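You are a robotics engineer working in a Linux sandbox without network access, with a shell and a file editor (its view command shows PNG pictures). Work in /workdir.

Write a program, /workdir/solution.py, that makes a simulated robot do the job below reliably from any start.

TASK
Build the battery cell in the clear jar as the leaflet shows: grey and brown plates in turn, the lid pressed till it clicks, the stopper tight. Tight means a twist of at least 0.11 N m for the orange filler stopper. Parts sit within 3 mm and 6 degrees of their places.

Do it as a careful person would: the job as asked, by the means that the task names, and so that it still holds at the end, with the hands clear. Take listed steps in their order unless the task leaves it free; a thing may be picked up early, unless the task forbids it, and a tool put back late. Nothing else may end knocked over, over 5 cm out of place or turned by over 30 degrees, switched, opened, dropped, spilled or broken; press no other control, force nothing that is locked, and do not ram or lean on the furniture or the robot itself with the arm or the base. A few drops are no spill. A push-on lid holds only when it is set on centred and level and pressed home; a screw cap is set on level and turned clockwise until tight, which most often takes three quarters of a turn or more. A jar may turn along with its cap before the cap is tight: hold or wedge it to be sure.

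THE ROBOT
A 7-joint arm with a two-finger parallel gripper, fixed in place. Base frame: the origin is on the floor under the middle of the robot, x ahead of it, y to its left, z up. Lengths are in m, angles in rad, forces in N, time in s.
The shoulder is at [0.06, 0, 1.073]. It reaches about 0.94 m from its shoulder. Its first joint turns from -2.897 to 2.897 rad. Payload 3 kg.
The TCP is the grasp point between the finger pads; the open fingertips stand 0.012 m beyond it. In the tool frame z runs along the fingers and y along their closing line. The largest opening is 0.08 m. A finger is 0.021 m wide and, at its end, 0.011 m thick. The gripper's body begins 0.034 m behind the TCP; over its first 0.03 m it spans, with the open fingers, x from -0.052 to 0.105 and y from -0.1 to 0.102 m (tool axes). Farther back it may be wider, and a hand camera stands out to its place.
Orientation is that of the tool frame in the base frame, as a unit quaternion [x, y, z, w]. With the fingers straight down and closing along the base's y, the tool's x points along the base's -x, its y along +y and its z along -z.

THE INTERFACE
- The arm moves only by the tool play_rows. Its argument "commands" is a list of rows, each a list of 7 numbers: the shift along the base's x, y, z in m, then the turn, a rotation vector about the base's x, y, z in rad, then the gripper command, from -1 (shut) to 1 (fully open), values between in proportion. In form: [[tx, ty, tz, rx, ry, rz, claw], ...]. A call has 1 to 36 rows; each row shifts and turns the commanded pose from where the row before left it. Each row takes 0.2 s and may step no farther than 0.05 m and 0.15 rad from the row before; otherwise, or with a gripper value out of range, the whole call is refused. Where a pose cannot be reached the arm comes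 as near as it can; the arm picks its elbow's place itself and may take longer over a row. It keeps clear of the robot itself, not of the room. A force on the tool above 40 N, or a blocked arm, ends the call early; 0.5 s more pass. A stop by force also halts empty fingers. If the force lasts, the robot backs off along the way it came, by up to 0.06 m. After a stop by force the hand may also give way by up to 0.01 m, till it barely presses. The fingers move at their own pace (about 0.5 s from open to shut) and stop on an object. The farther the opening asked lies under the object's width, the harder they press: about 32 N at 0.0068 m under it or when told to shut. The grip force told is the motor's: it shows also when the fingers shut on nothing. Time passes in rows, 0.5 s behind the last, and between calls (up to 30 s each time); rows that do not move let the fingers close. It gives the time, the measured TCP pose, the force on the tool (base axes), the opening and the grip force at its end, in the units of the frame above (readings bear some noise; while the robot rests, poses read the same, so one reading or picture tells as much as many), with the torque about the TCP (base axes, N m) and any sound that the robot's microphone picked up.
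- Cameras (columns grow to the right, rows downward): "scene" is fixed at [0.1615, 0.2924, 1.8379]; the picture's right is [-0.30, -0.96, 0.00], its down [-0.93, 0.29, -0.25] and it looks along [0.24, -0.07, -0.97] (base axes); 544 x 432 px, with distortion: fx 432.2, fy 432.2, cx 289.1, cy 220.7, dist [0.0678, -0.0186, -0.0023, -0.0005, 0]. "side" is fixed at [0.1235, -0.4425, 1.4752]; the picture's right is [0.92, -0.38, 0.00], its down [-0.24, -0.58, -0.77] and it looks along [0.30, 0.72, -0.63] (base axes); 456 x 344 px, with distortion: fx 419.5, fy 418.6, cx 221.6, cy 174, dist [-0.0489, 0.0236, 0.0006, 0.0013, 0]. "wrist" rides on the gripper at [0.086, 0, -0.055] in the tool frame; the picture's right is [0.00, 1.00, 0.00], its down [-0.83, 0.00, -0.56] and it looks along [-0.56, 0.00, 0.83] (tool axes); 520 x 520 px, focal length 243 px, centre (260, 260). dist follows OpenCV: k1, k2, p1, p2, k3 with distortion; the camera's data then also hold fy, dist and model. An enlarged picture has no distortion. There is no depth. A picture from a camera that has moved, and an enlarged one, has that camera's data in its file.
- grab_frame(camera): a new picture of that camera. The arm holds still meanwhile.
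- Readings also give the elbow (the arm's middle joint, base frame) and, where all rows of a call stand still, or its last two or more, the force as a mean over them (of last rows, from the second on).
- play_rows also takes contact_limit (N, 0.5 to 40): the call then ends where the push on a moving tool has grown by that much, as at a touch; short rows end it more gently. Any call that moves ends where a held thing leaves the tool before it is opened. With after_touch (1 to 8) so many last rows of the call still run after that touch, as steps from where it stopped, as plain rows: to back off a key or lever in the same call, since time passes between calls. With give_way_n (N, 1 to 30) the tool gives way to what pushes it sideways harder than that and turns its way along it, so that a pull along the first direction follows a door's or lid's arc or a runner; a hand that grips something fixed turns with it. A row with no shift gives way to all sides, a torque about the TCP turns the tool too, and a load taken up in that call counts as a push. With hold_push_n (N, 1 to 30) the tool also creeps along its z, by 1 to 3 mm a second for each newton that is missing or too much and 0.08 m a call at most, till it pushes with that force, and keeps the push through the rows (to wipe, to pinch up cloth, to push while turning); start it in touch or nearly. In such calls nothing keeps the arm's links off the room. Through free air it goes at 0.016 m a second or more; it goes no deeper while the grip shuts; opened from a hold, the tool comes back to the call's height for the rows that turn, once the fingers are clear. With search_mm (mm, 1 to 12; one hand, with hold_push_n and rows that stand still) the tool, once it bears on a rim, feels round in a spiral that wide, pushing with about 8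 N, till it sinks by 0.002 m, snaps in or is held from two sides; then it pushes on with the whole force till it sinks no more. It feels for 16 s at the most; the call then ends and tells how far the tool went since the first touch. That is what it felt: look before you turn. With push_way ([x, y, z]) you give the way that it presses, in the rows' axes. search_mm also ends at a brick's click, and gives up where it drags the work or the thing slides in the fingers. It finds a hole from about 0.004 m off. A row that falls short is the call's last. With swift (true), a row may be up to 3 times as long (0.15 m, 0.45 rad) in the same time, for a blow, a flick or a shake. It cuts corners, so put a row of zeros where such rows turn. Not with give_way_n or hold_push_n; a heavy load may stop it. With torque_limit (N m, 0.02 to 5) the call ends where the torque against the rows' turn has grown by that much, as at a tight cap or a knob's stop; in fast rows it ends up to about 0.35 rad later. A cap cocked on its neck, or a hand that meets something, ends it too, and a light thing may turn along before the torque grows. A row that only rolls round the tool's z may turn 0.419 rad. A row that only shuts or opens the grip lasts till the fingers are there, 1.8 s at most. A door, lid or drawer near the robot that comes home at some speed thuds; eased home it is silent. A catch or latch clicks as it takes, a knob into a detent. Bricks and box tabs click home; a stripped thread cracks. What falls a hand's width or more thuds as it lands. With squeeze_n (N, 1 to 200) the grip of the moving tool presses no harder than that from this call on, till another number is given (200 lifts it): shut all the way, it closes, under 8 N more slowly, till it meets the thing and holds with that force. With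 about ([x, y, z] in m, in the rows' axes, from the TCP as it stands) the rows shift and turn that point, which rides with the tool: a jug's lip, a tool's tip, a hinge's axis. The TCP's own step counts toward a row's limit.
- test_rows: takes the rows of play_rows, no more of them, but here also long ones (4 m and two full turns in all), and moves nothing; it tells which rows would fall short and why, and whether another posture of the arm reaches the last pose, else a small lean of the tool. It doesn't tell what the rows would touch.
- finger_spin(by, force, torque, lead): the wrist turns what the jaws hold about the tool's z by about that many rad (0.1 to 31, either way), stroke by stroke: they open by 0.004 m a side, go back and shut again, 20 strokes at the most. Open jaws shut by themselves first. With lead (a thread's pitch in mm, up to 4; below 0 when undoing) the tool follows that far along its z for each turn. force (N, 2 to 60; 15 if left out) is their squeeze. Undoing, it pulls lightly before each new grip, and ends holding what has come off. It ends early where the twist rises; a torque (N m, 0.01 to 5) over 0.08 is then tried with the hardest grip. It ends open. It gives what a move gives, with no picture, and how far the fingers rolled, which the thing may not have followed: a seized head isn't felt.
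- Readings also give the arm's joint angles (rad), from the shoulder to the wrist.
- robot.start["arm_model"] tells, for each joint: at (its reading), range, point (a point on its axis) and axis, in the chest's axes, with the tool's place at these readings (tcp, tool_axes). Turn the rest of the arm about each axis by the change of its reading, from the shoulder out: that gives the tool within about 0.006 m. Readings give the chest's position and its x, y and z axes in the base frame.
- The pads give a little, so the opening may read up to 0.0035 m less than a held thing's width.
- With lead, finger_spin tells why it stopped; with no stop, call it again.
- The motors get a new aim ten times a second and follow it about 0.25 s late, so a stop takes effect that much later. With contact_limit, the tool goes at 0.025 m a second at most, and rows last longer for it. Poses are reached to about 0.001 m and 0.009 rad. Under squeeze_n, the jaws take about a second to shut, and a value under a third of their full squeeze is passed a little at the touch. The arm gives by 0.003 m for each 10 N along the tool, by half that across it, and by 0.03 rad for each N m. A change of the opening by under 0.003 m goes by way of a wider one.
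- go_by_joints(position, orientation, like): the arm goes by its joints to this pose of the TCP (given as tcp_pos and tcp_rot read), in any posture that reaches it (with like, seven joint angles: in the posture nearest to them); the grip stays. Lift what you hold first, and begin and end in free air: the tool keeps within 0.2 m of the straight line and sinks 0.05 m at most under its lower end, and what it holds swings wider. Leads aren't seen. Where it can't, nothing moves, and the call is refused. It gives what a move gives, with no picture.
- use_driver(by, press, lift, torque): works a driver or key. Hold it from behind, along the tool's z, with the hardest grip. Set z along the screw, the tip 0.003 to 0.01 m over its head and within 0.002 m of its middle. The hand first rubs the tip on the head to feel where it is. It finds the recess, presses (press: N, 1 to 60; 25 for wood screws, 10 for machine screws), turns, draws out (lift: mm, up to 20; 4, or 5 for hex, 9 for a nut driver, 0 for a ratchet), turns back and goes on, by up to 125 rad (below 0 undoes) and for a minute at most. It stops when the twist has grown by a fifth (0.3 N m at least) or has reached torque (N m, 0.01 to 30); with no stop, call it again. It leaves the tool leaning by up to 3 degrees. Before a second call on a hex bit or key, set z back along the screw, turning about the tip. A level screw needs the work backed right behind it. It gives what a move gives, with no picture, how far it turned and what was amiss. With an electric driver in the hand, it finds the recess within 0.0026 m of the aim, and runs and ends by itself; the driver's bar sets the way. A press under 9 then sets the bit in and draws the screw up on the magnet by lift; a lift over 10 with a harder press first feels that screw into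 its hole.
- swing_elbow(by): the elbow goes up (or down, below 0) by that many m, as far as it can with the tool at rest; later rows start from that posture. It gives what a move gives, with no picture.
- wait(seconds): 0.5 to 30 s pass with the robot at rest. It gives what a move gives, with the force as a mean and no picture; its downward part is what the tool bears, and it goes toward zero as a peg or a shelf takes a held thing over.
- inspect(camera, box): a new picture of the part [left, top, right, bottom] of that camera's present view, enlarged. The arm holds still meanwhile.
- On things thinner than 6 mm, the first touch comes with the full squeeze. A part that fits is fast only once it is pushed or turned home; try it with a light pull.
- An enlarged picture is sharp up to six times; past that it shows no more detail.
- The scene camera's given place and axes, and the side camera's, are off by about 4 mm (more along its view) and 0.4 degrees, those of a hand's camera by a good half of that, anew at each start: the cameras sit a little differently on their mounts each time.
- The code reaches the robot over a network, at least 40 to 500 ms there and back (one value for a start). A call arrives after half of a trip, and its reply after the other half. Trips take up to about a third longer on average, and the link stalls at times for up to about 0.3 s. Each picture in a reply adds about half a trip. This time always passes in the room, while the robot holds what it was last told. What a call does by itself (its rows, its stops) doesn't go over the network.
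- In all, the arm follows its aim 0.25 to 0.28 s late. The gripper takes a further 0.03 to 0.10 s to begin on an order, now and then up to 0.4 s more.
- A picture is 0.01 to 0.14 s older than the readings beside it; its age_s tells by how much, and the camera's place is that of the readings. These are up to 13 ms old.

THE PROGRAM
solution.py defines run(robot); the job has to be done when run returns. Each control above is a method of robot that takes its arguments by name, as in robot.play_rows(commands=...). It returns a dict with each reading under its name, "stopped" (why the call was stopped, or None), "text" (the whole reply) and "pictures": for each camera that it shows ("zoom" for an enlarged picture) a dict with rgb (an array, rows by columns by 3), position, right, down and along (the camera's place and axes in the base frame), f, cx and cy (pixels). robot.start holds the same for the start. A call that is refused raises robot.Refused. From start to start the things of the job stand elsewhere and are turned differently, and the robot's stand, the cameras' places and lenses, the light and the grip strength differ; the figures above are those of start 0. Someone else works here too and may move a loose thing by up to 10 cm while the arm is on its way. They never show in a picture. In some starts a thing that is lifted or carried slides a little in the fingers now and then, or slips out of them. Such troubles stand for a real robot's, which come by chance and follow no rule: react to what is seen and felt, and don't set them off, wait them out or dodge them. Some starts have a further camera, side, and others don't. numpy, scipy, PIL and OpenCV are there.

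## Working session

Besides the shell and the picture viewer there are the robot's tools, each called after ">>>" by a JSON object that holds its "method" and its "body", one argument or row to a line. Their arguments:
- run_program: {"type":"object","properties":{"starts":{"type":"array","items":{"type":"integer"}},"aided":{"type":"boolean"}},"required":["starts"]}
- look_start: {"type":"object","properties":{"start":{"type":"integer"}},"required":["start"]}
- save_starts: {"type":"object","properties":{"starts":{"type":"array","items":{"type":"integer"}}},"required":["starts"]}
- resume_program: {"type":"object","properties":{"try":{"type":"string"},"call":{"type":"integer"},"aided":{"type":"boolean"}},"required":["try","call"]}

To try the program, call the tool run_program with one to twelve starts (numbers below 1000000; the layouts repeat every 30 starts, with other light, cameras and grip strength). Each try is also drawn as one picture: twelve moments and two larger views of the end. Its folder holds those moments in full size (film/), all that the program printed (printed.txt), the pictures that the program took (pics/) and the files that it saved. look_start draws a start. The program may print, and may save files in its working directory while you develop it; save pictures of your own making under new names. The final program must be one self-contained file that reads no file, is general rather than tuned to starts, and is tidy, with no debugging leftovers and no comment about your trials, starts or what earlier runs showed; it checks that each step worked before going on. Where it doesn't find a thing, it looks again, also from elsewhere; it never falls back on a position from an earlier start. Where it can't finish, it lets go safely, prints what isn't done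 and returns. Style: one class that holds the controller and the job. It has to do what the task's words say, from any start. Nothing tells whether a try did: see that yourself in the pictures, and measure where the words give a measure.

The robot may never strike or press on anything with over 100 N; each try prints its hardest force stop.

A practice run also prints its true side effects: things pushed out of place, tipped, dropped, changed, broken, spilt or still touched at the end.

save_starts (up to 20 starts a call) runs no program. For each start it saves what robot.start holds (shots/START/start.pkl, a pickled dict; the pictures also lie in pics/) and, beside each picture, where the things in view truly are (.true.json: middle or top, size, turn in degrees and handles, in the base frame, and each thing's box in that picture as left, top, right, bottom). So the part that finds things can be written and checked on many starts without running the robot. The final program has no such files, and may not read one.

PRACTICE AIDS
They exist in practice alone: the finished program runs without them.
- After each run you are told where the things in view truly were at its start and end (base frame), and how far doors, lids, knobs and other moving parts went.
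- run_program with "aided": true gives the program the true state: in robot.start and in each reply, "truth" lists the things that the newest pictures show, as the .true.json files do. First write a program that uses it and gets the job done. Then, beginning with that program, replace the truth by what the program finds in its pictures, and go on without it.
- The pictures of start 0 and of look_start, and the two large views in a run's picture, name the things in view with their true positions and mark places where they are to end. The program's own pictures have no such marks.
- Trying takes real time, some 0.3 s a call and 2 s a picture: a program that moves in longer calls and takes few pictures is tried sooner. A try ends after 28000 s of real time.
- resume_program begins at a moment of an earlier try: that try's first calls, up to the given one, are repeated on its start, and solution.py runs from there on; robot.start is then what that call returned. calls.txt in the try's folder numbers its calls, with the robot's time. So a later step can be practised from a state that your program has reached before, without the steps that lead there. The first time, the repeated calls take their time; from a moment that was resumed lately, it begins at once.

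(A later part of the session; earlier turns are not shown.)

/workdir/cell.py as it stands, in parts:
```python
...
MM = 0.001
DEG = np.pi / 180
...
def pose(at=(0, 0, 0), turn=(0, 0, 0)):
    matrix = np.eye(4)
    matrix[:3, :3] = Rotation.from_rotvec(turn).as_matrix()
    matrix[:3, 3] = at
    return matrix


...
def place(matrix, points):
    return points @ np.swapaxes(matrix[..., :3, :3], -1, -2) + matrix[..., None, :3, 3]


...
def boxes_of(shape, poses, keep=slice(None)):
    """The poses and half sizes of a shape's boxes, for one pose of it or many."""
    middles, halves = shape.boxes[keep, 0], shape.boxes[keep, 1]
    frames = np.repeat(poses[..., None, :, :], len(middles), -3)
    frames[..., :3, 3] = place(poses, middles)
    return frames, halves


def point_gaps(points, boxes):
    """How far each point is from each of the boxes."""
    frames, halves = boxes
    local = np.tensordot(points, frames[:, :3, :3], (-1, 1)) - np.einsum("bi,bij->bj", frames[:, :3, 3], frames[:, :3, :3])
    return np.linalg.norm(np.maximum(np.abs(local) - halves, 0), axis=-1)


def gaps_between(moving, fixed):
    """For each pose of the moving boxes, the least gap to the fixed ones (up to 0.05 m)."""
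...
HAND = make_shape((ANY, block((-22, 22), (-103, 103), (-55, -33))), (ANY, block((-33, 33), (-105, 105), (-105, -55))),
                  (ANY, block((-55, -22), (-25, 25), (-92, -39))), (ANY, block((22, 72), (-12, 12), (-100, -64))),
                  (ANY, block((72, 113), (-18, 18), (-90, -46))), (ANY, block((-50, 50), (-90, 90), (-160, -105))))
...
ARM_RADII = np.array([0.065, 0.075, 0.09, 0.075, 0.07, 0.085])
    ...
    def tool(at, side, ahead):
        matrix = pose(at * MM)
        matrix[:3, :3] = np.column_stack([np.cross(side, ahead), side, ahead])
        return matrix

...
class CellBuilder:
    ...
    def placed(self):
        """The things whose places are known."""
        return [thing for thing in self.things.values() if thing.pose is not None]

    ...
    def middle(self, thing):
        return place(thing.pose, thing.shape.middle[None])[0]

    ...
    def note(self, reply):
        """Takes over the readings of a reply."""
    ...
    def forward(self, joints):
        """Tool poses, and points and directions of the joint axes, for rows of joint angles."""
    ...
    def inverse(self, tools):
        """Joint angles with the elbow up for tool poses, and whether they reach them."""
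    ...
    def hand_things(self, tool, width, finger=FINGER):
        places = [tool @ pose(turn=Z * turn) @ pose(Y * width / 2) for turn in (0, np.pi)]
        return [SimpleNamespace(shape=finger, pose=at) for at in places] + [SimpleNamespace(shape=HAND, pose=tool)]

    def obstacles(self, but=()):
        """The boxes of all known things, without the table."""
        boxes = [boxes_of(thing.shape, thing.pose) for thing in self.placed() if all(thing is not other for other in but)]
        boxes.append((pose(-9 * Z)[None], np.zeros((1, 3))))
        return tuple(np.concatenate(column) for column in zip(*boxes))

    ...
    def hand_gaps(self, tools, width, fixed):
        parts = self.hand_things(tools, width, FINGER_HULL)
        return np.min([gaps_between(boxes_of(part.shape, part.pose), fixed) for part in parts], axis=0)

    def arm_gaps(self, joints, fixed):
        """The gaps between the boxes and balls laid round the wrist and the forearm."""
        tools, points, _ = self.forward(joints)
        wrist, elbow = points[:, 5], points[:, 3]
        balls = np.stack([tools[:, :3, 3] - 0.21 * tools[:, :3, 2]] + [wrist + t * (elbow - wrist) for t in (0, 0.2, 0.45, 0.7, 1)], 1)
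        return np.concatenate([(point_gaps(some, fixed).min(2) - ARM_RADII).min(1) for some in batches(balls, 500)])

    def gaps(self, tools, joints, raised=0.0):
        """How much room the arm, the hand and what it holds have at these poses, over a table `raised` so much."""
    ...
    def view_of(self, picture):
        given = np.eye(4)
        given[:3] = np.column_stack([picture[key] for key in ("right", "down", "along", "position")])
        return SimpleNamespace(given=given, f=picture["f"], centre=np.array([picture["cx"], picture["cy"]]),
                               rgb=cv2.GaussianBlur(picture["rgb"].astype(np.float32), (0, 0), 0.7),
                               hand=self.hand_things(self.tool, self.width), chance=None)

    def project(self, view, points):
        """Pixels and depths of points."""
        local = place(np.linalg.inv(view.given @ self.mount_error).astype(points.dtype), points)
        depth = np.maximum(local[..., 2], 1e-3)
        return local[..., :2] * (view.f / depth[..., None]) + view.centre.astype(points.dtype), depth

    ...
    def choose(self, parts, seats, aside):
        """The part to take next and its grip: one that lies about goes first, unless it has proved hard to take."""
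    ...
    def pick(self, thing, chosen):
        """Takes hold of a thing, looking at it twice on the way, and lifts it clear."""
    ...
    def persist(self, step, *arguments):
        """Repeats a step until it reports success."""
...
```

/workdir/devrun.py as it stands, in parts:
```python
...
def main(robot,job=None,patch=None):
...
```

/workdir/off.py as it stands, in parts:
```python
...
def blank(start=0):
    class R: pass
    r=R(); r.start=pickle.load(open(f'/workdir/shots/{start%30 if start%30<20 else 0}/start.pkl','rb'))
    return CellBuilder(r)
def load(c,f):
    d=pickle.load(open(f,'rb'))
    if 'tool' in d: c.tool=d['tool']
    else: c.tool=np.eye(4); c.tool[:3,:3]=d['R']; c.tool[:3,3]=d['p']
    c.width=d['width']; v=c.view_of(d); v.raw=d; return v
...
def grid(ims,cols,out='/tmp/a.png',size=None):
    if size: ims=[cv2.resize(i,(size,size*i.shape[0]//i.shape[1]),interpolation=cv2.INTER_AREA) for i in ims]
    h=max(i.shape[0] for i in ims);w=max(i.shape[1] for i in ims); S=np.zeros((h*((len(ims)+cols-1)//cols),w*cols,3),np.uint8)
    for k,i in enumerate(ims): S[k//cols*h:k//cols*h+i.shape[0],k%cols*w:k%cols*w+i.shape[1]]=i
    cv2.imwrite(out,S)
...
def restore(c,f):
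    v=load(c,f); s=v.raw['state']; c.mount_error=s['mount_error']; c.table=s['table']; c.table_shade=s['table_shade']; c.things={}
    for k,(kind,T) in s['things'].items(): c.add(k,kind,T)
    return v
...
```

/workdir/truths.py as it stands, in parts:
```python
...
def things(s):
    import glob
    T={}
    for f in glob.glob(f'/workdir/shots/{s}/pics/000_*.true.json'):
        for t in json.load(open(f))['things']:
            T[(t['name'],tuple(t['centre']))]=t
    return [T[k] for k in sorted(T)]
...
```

View /workdir/runs/031_start105/film.png

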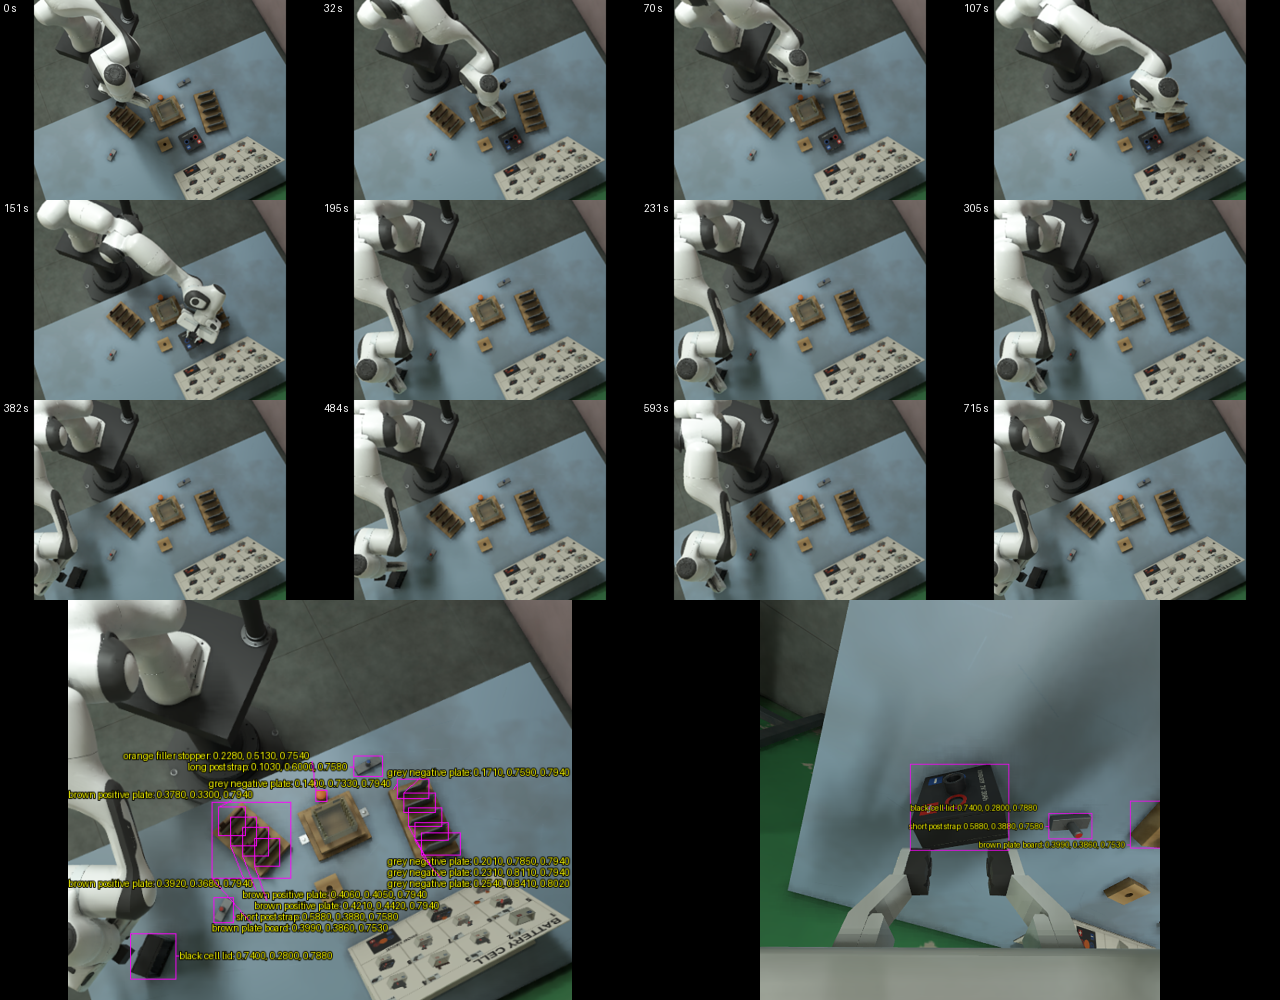

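```bash
cd /workdir; cat > /tmp/t.py <<'E'
from off import *
c=blank(105)
for n in (18,19,26,27):
    v=restore(c,f'runs/031_start105/v{n}.pkl'); tool=c.tool.copy()
    print(n,tool[:3,3],tool[:3,2])
    for t in c.placed():
        if 'grey plate' in t.name:
            g=c.hand_gaps(np.array([tool,tool@pose(Z*.028)]),.0376,boxes_of(t.shape,t.pose))
            if g.min()<.03: print('  ',t.name,g*1e3, c.middle(t), (place(np.linalg.inv(tool@pose(Z*.028))@t.pose,t.shape.corners)*1e3).round().tolist() if n==19 else '')
E
python3 - < /tmp/t.py; grep -n "stock\|find grey rack" runs/031_start105/log.txt
```

```text
18 [0.33 0.74 0.84] [ 0.75 -0.15 -0.65]
   grey plate 1 [26.21 15.5 ] [0.27 0.82 0.79] 
   grey plate 2 [14.81 14.6 ] [0.24 0.8  0.79] 
19 [0.36 0.74 0.82] [ 0.75 -0.15 -0.65]
   grey plate 1 [9.31 9.31] [0.27 0.82 0.79] [[-104.0, -41.0, -42.0], [-52.0, -41.0, -86.0], [-105.0, -38.0, -44.0], [-54.0, -38.0, -88.0], [-142.0, -94.0, -87.0], [-90.0, -95.0, -131.0], [-144.0, -91.0, -89.0], [-92.0, -92.0, -133.0], [-59.0, -80.0, -136.0], [-61.0, -77.0, -138.0], [-66.0, -90.0, -144.0], [-68.0, -87.0, -146.0]]
   grey plate 2 [14.21 19.21] [0.24 0.8  0.79] [[-121.0, -11.0, -62.0], [-69.0, -11.0, -106.0], [-123.0, -8.0, -64.0], [-71.0, -8.0, -108.0], [-160.0, -65.0, -107.0], [-108.0, -65.0, -151.0], [-161.0, -62.0, -109.0], [-110.0, -62.0, -153.0], [-77.0, -51.0, -156.0], [-78.0, -48.0, -158.0], [-83.0, -60.0, -164.0], [-85.0, -57.0, -166.0]]
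26 [0.33 0.74 0.84] [ 0.75 -0.15 -0.65]
   grey plate 1 [23.25 15.07] [0.27 0.82 0.79] 
   grey plate 2 [13.58 11.41] [0.24 0.8  0.79] 
   grey plate 3 [28.8 28.8] [0.21 0.78 0.79] 
27 [0.37 0.74 0.81] [ 0.75 -0.15 -0.65]
   grey plate 1 [9. 9.] [0.27 0.82 0.79] 
   grey plate 2 [14.16 19.16] [0.24 0.8  0.79] 
13:[8|17] find grey rack False [75.6 67.3] [207.  771.8 791.1]
18:[13|47] stock brown rack [1.8502408229464469, 1.5501064550096335]
19:[14|52] stock grey rack [1.8157942869508021, 1.5988507951745174]
```

View /tmp/a.png

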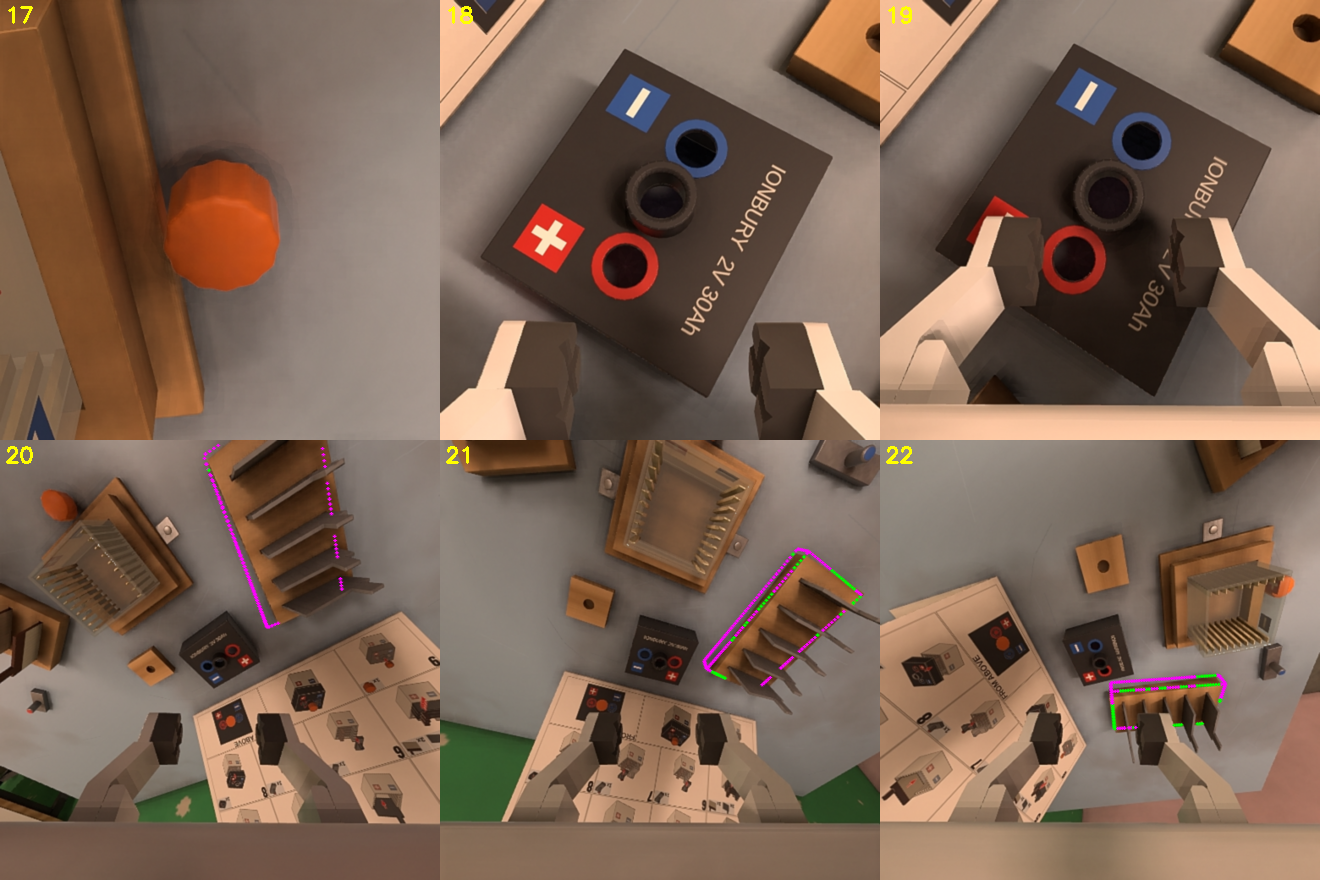

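```bash
cd /workdir; cat > solution.py <<'E'
import sys; sys.path.insert(0,'/workdir'); import devrun, numpy as np, pickle
def job(c,m):
    out=[]
    for roll in (0,45,90,135,180,-45,-90):
        T=m.pose([.62,.25,1.15],m.Y*-80*m.DEG)@m.DOWN@m.pose(turn=m.Z*roll*m.DEG)
        j,ok=c.inverse(T[None]); c.log(roll,ok,j)
        try: c.note(c.robot.go_by_joints(position=T[:3,3].tolist(),orientation=m.Rotation.from_matrix(T[:3,:3]).as_quat().tolist()))
        except Exception as e: c.log(e); continue
        p=c.robot.grab_frame(camera='scene')['pictures']['scene']; v=c.view_of(p); uv=c.project(v,m.place(c.tool,np.array([[0,0,-.13]])))[0][0]
        z=c.robot.inspect(camera='scene',box=[int(uv[0]-110),int(uv[1]-110),int(uv[0]+110),int(uv[1]+110)])['pictures']['zoom']
        out.append((roll,c.tool,c.joints,z))
    pickle.dump(out,open('hand.pkl','wb'))
def run(robot): devrun.main(robot,job)
E
```

```text
(no output)
```

>>> {"method": "run_program", "body": {
  "starts": [0]
}}

```text
start 0: the program ran to its end; ended at 34 s after 21 calls; force stops 0; side effects: none; picture: runs/032_start0/film.png
truly, at the start (base frame, m): grey negative plate middle [0.325, 0.494, 0.794], turned -107.0 degrees; grey negative plate middle [0.364, 0.482, 0.794], turned -107.0 degrees; grey negative plate middle [0.402, 0.47, 0.794], turned -107.0 degrees; grey negative plate middle [0.44, 0.458, 0.794], turned -107.0 degrees; grey negative plate middle [0.478, 0.446, 0.794], turned -107.0 degrees; long post strap middle [0.658, 0.623, 0.758], turned -113.0 degrees; brown positive plate middle [0.4, -0.024, 0.794], turned -104.0 degrees; brown positive plate middle [0.438, -0.034, 0.794], turned -104.0 degrees; brown positive plate middle [0.477, -0.044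, 0.794], turned -104.0 degrees; brown positive plate middle [0.516, -0.054, 0.794], turned -104.0 degrees; short post strap middle [0.331, 0.217, 0.758], turned -96.0 degrees; black cell lid middle [0.742, 0.04, 0.767], turned 116.0 degrees; orange filler stopper middle [0.611, 0.173, 0.754], turned 15.0 degrees; grey plate board middle [0.402, 0.47, 0.753], turned -107.0 degrees; clear cell jar middle [0.46, 0.25, 0.792], turned -90.0 degrees
truly, at the end (base frame, m): grey negative plate middle [0.325, 0.494, 0.794], turned -107.0 degrees; grey negative plate middle [0.364, 0.482, 0.794], turned -107.0 degrees; grey negative plate middle [0.402, 0.47, 0.794], turned -107.0 degrees; grey negative plate middle [0.44, 0.458, 0.794], turned -107.0 degrees; grey negative plate middle [0.478, 0.446, 0.794], turned -107.0 degrees; long post strap middle [0.658, 0.623, 0.758], turned -113.0 degrees; brown positive plate middle [0.4, -0.024, 0.794], turned -104.0 degrees; brown positive plate middle [0.438, -0.034, 0.794], turned -104.0 degrees; brown positive plate middle [0.477, -0.044, 0.794], turned -104.0 degrees; brown positive plate middle [0.516, -0.054, 0.794], turned -104.0 degrees; short post strap middle [0.331, 0.217, 0.758], turned -96.0 degrees; black cell lid middle [0.742, 0.04, 0.767], turned 116.0 degrees; orange filler stopper middle [0.611, 0.173, 0.754], turned 15.0 degrees; leaflet middle [0.83, 0.349, 0.873], turned -74.0 degrees; clear cell jar middle [0.46, 0.25, 0.792], turned -90.0 degrees; vent rest middle [0.607, 0.108, 0.748], turned -76.0 degrees
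```

```bash
cd /workdir; cat > /tmp/hand.py <<'E'
from off import *
c=blank(0); ims=[]
for roll,tool,j,z in pickle.load(open('runs/032_start0/hand.pkl','rb')):
    c.tool=tool; v=c.view_of(z); k=620/v.rgb.shape[0]; im=cv2.resize(z['rgb'][...,::-1],None,fx=k,fy=k,interpolation=cv2.INTER_CUBIC)
    for part in c.hand_things(tool,.08):
        for _,pts in part.shape.solids:
            uv=c.project(v,place(part.pose,pts*MM))[0]*k
            cv2.polylines(im,[cv2.convexHull(np.int32(uv))],True,(0,0,255),1)
    tools,points,_=c.forward(j[None]); w,e=points[0,5],points[0,3]
    for p,r in zip([tool[:3,3]-.21*tool[:3,2]]+[w+t*(e-w) for t in (0,.2,.45,.7,1)],ARM_RADII):
        uv,d=c.project(v,p[None]); cv2.circle(im,tuple(np.int32(uv[0]*k)),int(r*v.f/d[0]*k),(0,255,0),1)
    cv2.putText(im,str(roll),(5,22),0,.7,(0,255,255),2); ims.append(im)
grid(ims[:6],3)
E
python3 - < /tmp/hand.py
```

```text
(no output)
```

View /tmp/a.png

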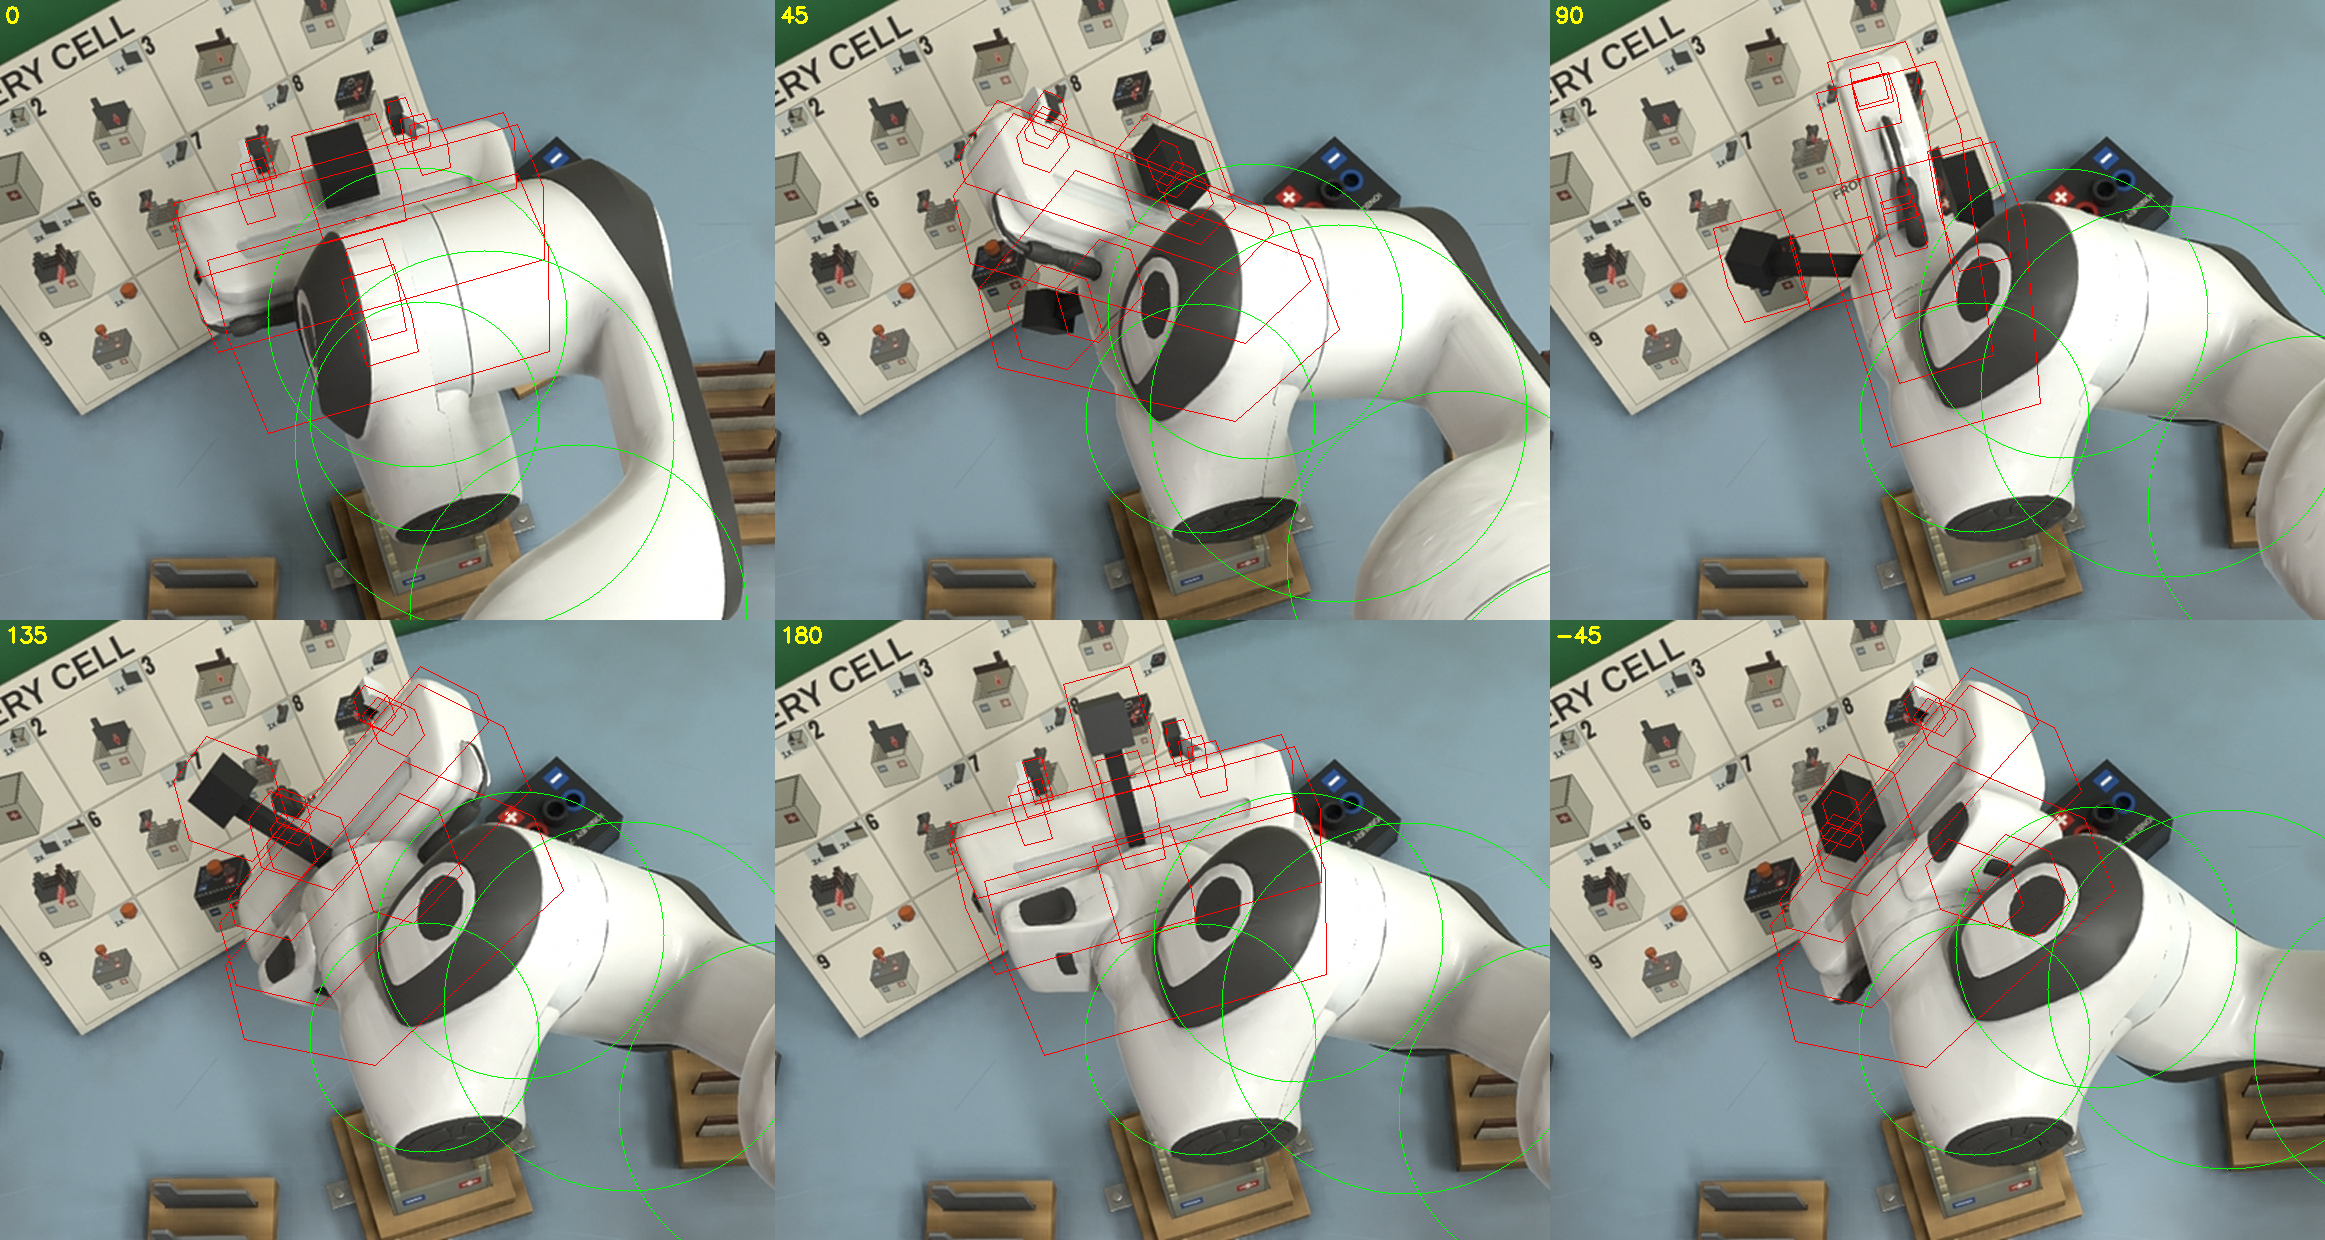

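```bash
cd /workdir; cat > /tmp/hand.py <<'E'
from off import *
c=blank(0); ims=[]
B=np.array([(0,15,62),(0,80,58),(60,88,48),(120,72,48),(180,40,60),(245,0,68),(320,0,72)])*MM
def balls(c,j,sg):
    tools,points,axes=c.forward(j[None]); tool=tools[0]; w,e=points[0,5],points[0,3]
    return [(tool[:3,3]-d*tool[:3,2],.055) for d in (.17,.24)]+[(w-d*axes[0,4]+sg*s*axes[0,5],r) for d,s,r in B]+[(e,.1)]
print(c.joint_points,c.joint_axes,c.tool[:3,3])
for roll,tool,j,z in pickle.load(open('runs/032_start0/hand.pkl','rb')):
    c.tool=tool; v=c.view_of(z); k=620/v.rgb.shape[0]; im=cv2.resize(z['rgb'][...,::-1],None,fx=k,fy=k,interpolation=cv2.INTER_CUBIC)
    for sg,col in ((1,(0,255,0)),(-1,(0,0,255))):
      for p,r in balls(c,j,sg):
        uv,d=c.project(v,p[None]); cv2.circle(im,tuple(np.int32(uv[0]*k)),int(r*v.f/d[0]*k),col,1)
    ims.append(im)
grid([ims[0],ims[2]],2)
c=blank(105)
for n in (18,19):
    v=restore(c,f'runs/031_start105/v{n}.pkl')
    for T in (c.tool,c.tool@pose(Z*.028)):
        j=c.inverse(T[None])[0][0]; fx=c.obstacles()
        print(j,c.arm_gaps(j[None],fx),[np.array([point_gaps(p,fx).min()-r for p,r in balls(c,j,sg)]).min().round(3) for sg in (1,-1)])
E
python3 - < /tmp/hand.py
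```

```text
[[ 0.06  0.    1.07]
 [ 0.06  0.    1.07]
 [-0.   -0.16  1.34]
 [ 0.02 -0.09  1.38]
 [ 0.16  0.26  1.28]
 [ 0.16  0.26  1.28]
 [ 0.19  0.34  1.18]] [[ 0.    0.    1.  ]
 [-0.93  0.36  0.  ]
 [-0.19 -0.5   0.84]
 [-0.93  0.36 -0.  ]
 [ 0.32  0.83 -0.46]
 [-0.93  0.36  0.  ]
 [ 0.   -0.   -1.  ]] [0.19 0.34 1.07]
[ 1.51  1.19 -0.23  0.9  -0.71  1.21 -1.22] [0.08] [np.float64(0.062), np.float64(0.062)]
[ 1.48  1.23 -0.24  0.88 -0.71  1.18 -1.22] [0.06] [np.float64(0.049), np.float64(0.049)]
[ 1.46  1.27 -0.24  0.83 -0.7   1.16 -1.23] [0.05] [np.float64(0.043), np.float64(0.043)]
[ 1.42  1.33 -0.25  0.78 -0.7   1.14 -1.24] [0.04] [np.float64(0.031), np.float64(0.037)]
```

View /tmp/a.png

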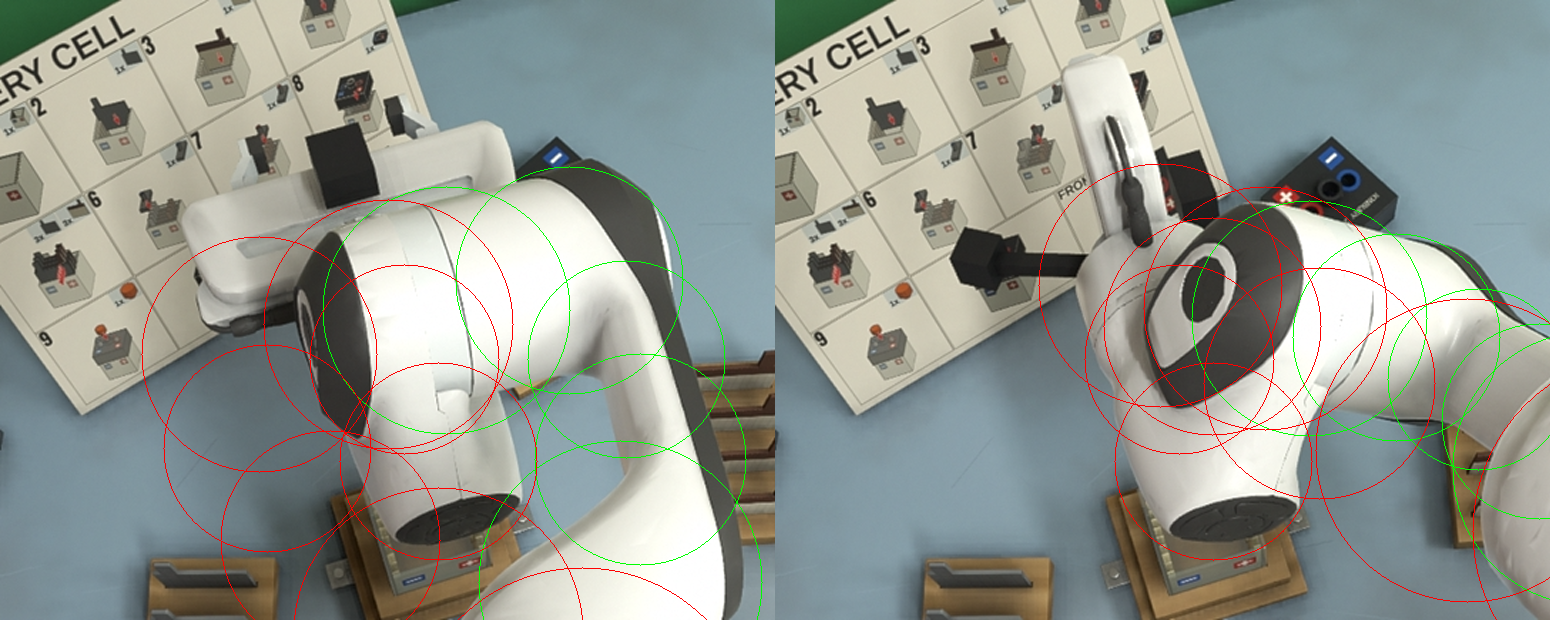

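```bash
cd /workdir; cat > solution.py <<'E'
import sys; sys.path.insert(0,'/workdir'); import devrun, numpy as np, pickle
def job(c,m):
    c.persist(c.survey)
    lid=c.things['lid']; seats=dict(m.STEPS)['lid']; m.STANDS['lid']=m.STANDS['lid'][1:]
    th,g=c.choose([lid],seats,True); out=[]
    F=c.follow
    def follow(poses,**o):
        n=4 if len(poses)>12 else 3
        for part in [poses[:-3*n]]+[poses[-3*n:][k:k+n] for k in range(0,3*n,n)]:
            if not part: continue
            r=F(part,**o)
            p=c.robot.grab_frame(camera='scene')['pictures']['scene']; v=c.view_of(p); uv=c.project(v,np.array([[.28,.77,.84]]))[0][0]
            z=c.robot.inspect(camera='scene',box=[int(uv[0]-60),int(uv[1]-60),int(uv[0]+60),int(uv[1]+60)])['pictures']['zoom']
            out.append((c.tool,c.joints,z)); pickle.dump(out,open('hand.pkl','wb'))
            c.log('AT',len(out),c.tool[:3,3]*1e3,np.round(c.joints*100),np.round(c.inverse(c.tool[None])[0][0]*100),c.force,c.off(part[-1]),c.gaps(c.tool[None],c.joints[None])*1e3,r and r[:40])
            if r: return r
    c.follow=follow
    try: c.pick(th,g)
    except RuntimeError as e: c.log(e)
def run(robot): devrun.main(robot,job)
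E
```

```text
(no output)
```

>>> {"method": "run_program", "body": {
  "starts": [105]
}}

```text
start 105: the program ran to its end; ended at 109 s after 72 calls; force stops 0; side effects: cl lid is still touched; picture: runs/033_start105/film.png
truly, at the start (base frame, m): grey negative plate middle [0.142, 0.73, 0.794], turned -53.0 degrees; grey negative plate middle [0.174, 0.753, 0.794], turned -53.0 degrees; grey negative plate middle [0.206, 0.777, 0.794], turned -53.0 degrees; grey negative plate middle [0.239, 0.801, 0.794], turned -53.0 degrees; grey negative plate middle [0.271, 0.825, 0.794], turned -53.0 degrees; long post strap middle [0.103, 0.6, 0.758], turned 49.0 degrees; brown positive plate middle [0.378, 0.33, 0.794], turned -21.0 degrees; brown positive plate middle [0.392, 0.368, 0.794], turned -21.0 degrees; brown positive plate middle [0.406, 0.405, 0.794], turned -21.0 degrees; brown positive plate middle [0.421, 0.442, 0.794], turned -21.0 degrees; short post strap middle [0.588, 0.388, 0.758], turned -97.0 degrees; black cell lid middle [0.384, 0.734, 0.767], turned 139.0 degrees; orange filler stopper middle [0.228, 0.513, 0.754], turned 42.0 degrees; brown plate board middle [0.399, 0.386, 0.753], turned -21.0 degrees; clear cell jar middle [0.29, 0.573, 0.792], turned -45.0 degrees; vent rest middle [0.449, 0.619, 0.748], turned -45.0 degrees
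truly, at the end (base frame, m): grey negative plate middle [0.142, 0.732, 0.794], turned -52.0 degrees; grey negative plate middle [0.174, 0.756, 0.794], turned -52.0 degrees; grey negative plate middle [0.205, 0.781, 0.794], turned -52.0 degrees; grey negative plate middle [0.236, 0.806, 0.794], turned -52.0 degrees; grey negative plate middle [0.267, 0.831, 0.794], turned -52.0 degrees; long post strap middle [0.103, 0.6, 0.758], turned 49.0 degrees; brown positive plate middle [0.378, 0.33, 0.794], turned -21.0 degrees; brown positive plate middle [0.392, 0.368, 0.794], turned -21.0 degrees; brown positive plate middle [0.406, 0.405, 0.794], turned -21.0 degrees; brown positive plate middle [0.421, 0.442, 0.794], turned -21.0 degrees; short post strap middle [0.588, 0.388, 0.758], turned -97.0 degrees; black cell lid middle [0.386, 0.734, 0.802], turned 139.0 degrees; orange filler stopper middle [0.228, 0.513, 0.754], turned 42.0 degrees; vent rest middle [0.449, 0.619, 0.748], turned -45.0 degrees; clear cell jar middle [0.29, 0.573, 0.792], turned -45.0 degrees; grey plate board middle [0.205, 0.781, 0.753], turned -52.0 degrees
```

```bash
cd /workdir; sed -n '/plan lid/,$p' runs/033_start105/log.txt | cut -c1-220; python3 - <<'E'
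from off import *
o=pickle.load(open('runs/033_start105/hand.pkl','rb')); ims=[]
for k,(T,j,z) in enumerate(o[:12]):
    im=cv2.resize(z['rgb'][...,::-1],(390,390)); cv2.putText(im,str(k+1),(5,22),0,.7,(0,255,255),2); ims.append(im)
grid(ims,4)
E
```

```text
[17|75] plan lid 31.01 (0.0236, array([-0.7, -0.4, -0.6]), 'base')
[18|86] AT 1 [263.8 510.9 901.6] [ 86.  27.  34. 220. -22.  70. -94.] [ 122.   26.   -1.  221.   -8.   69. -104.] [0.5 0.1 0.5] 0.002 [50.] None
[19|88] AT 2 [311.  628.1 892.2] [ 106.   64.   25.  164.  -59.  101. -100.] [ 133.   62.   -9.  165.  -37.   94. -113.] [ 0.2 -0.6  0.8] 0.0028 [45.3] None
[20|90] AT 3 [336.  715.4 898.1] [ 128.   95.   12.  113.  -87.  125. -114.] [ 146.   95.  -18.  115.  -63.  116. -122.] [0.5 0.  1.2] 0.004 [50.] None
[21|92] AT 4 [329.5 741.  843.5] [ 138.  118.    5.   89.  -98.  129. -115.] [ 151.  119.  -23.   92.  -72.  120. -121.] [0.6 0.5 0.5] 0.0017 [13.1] None
[22|92] confirm lid 0.66 0.59 [ 0.   3.2  0.7  0.3  0.  -0.2]
[23|94] AT 5 [332.1 740.9 840.9] [ 137.  119.    5.   89.  -98.  129. -115.] [ 151.  119.  -23.   91.  -71.  120. -121.] [ 0.6 -0.2  0.7] 0.0012 [12.9] None
[24|95] AT 6 [341.9 739.8 831.9] [ 136.  122.    4.   86.  -98.  127. -116.] [ 149.  122.  -24.   89.  -71.  119. -121.] [-0.8  0.3 -0.7] 0.0015 [12.] None
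[25|97] AT 7 [354.8 739.2 823.5] [ 134.  124.    4.   84.  -98.  125. -116.] [ 147.  125.  -24.   86.  -71.  117. -122.] [ 0.6  1.2 -0.4] 0.0014 [11.3] None
[26|99] AT 8 [362.2 736.6 814.6] [ 134.  125.    3.   84.  -98.  123. -115.] [ 147.  126.  -24.   87.  -71.  115. -121.] [-0.2  0.9  1.1] 0.0019 [7.6] None
[27|99] confirm lid 0.72 0.63 [-0.2  0.1 -0.2  0.   0.  -0. ]
[28|101] AT 9 [371.1 737.  808.2] [ 133.  129.    3.   80.  -98.  123. -117.] [ 145.  129.  -24.   82.  -71.  115. -123.] [0.  0.3 0.5] 0.0009 [5.] None
[29|103] AT 10 [380.7 732.2 800.4] [ 131.  128.    3.   82.  -99.  120. -116.] [ 144.  129.  -25.   84.  -71.  112. -121.] [ 1.8 -3.2  0.8] 0.0032 [0.6] None
[30|104] AT 11 [385.1 735.7 797.8] [ 131.  134.    3.   72.  -97.  123. -121.] [ 142.  135.  -24.   74.  -69.  116. -126.] [ 1.  -1.5  1.7] 0.0028 [0.6] stopped in row 3: the force on the tool 
[31|106] AT 12 [384.4 734.  796.8] [ 131.  132.    3.   75.  -97.  122. -119.] [ 143.  133.  -25.   78.  -70.  114. -124.] [ 1.9 -2.2  2.6] 0.0008 [0.7] None
[31|108] grip lid 0.0237 [-0.5 -0.4  0.4  0.   0.  -0. ]
[32|109] AT 13 [385.2 734.2 831.6] [ 131.  123.    3.   83.  -98.  123. -120.] [ 143.  124.  -24.   85.  -72.  115. -125.] [ 0.8  0.5 -1. ] 0.0016 [18.3] None
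real 142 cpu 39 MB 290
```

View /tmp/a.png

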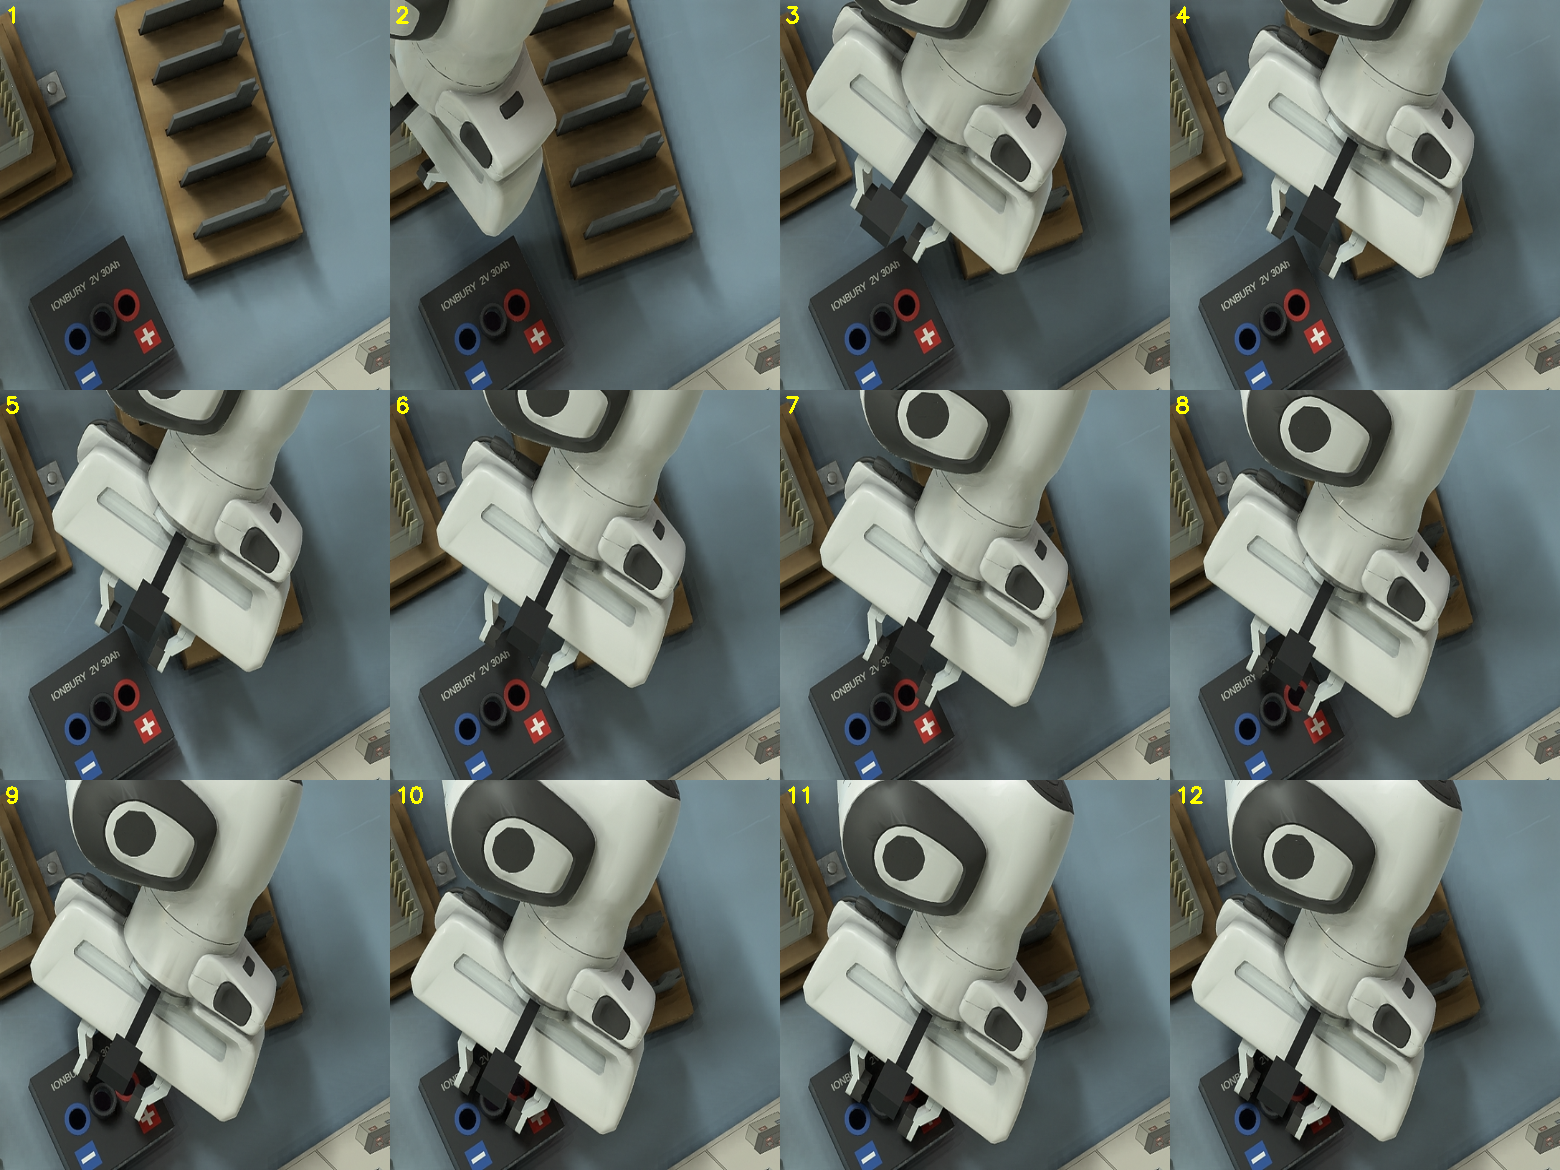

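```bash
cd /workdir; cat > /tmp/t.py <<'E'
from off import *
c=blank(105); restore(c,'runs/033_start105/v22.pkl')
B=np.array([(0,15,62),(0,80,58),(60,88,48),(120,72,48),(180,40,60),(245,0,68),(320,0,72)])*MM
def balls(c,j,sg=1):
    tools,points,axes=c.forward(j[None]); tool=tools[0]; w,e=points[0,5],points[0,3]
    return [(tool[:3,3]-d*tool[:3,2],.055) for d in (.17,.24)]+[(w-d*axes[0,4]+sg*s*axes[0,5],r) for d,s,r in B]+[(e,.1)]
o=pickle.load(open('runs/033_start105/hand.pkl','rb'))
for t in c.placed():
    if t.kind=='grey plate': print(t.name,c.middle(t)*1e3,np.arctan2(*t.pose[1::-1,0])/DEG)
fx=c.obstacles([c.things['lid']])
for k in (7,8,9,10):
    T,j,z=o[k]; print(k+1,np.array([point_gaps(p,fx).min()-r for p,r in balls(c,j)])*1e3)
    for nm in ('grey plate 1','grey plate 2','grey rack'):
        t=c.things[nm]; fr,h=boxes_of(HAND,T[None]); print('   ',nm,np.array([gaps_between((fr[:,[i]],h[[i]]),boxes_of(t.shape,t.pose))[0] for i in range(6)])*1e3)
    t=c.things['grey plate 1']; print((place(np.linalg.inv(T)@t.pose,t.shape.corners)*1e3).round()[[1,5,8,10]].tolist())
E
python3 - < /tmp/t.py
```

```text
grey plate 1 [270.72 824.7  792.51] 126.4218318154894
grey plate 2 [238.54 800.95 792.51] 126.4218318154894
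grey plate 3 [206.35 777.2  792.52] 126.4218318154894
grey plate 4 [174.16 753.45 792.52] 126.4218318154894
grey plate 5 [141.98 729.7  792.53] 126.4218318154894
8 [ 41.57  74.38  93.66  52.37  93.28 125.07 163.56 219.16 272.67 250.29]
    grey plate 1 [28.41 17.41 15.08 50.   50.    7.6 ]
    grey plate 2 [46.65 34.5  12.5  50.   50.   24.69]
    grey rack [50.   50.   32.86 50.   50.   50.  ]
[[-50.0, -43.0, -57.0], [-89.0, -97.0, -102.0], [-58.0, -82.0, -107.0], [-64.0, -92.0, -115.0]]
9 [ 40.22  68.9   87.61  44.96  83.26 114.36 153.32 209.07 262.41 238.98]
    grey plate 1 [29.12 18.12 12.94 50.   50.    8.36]
    grey plate 2 [50.   35.27 13.27 50.   50.   24.67]
    grey rack [48.76 50.   26.56 50.   50.   50.  ]
[[-51.0, -41.0, -68.0], [-90.0, -95.0, -113.0], [-58.0, -80.0, -118.0], [-65.0, -90.0, -126.0]]
10 [ 39.16  61.89  75.91  41.19  71.53 106.01 147.77 204.52 258.83 236.31]
    grey plate 1 [38.73 18.95 16.03 50.   50.    9.27]
    grey plate 2 [50.   36.06 16.12 50.   50.   19.06]
    grey rack [49.58 46.25 27.04 50.   50.   50.  ]
[[-52.0, -44.0, -80.0], [-91.0, -98.0, -125.0], [-59.0, -83.0, -130.0], [-66.0, -93.0, -138.0]]
11 [ 37.87  61.51  74.27  36.21  68.23  98.39 138.24 193.78 246.92 221.55]
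    grey plate 1 [42.84 20.19 11.05 50.   50.   11.01]
    grey plate 2 [50.   37.66 20.04 50.   50.   20.66]
    grey rack [50.   43.91 25.42 50.   50.   50.  ]
[[-53.0, -39.0, -85.0], [-92.0, -93.0, -130.0], [-61.0, -78.0, -135.0], [-68.0, -87.0, -143.0]]
```

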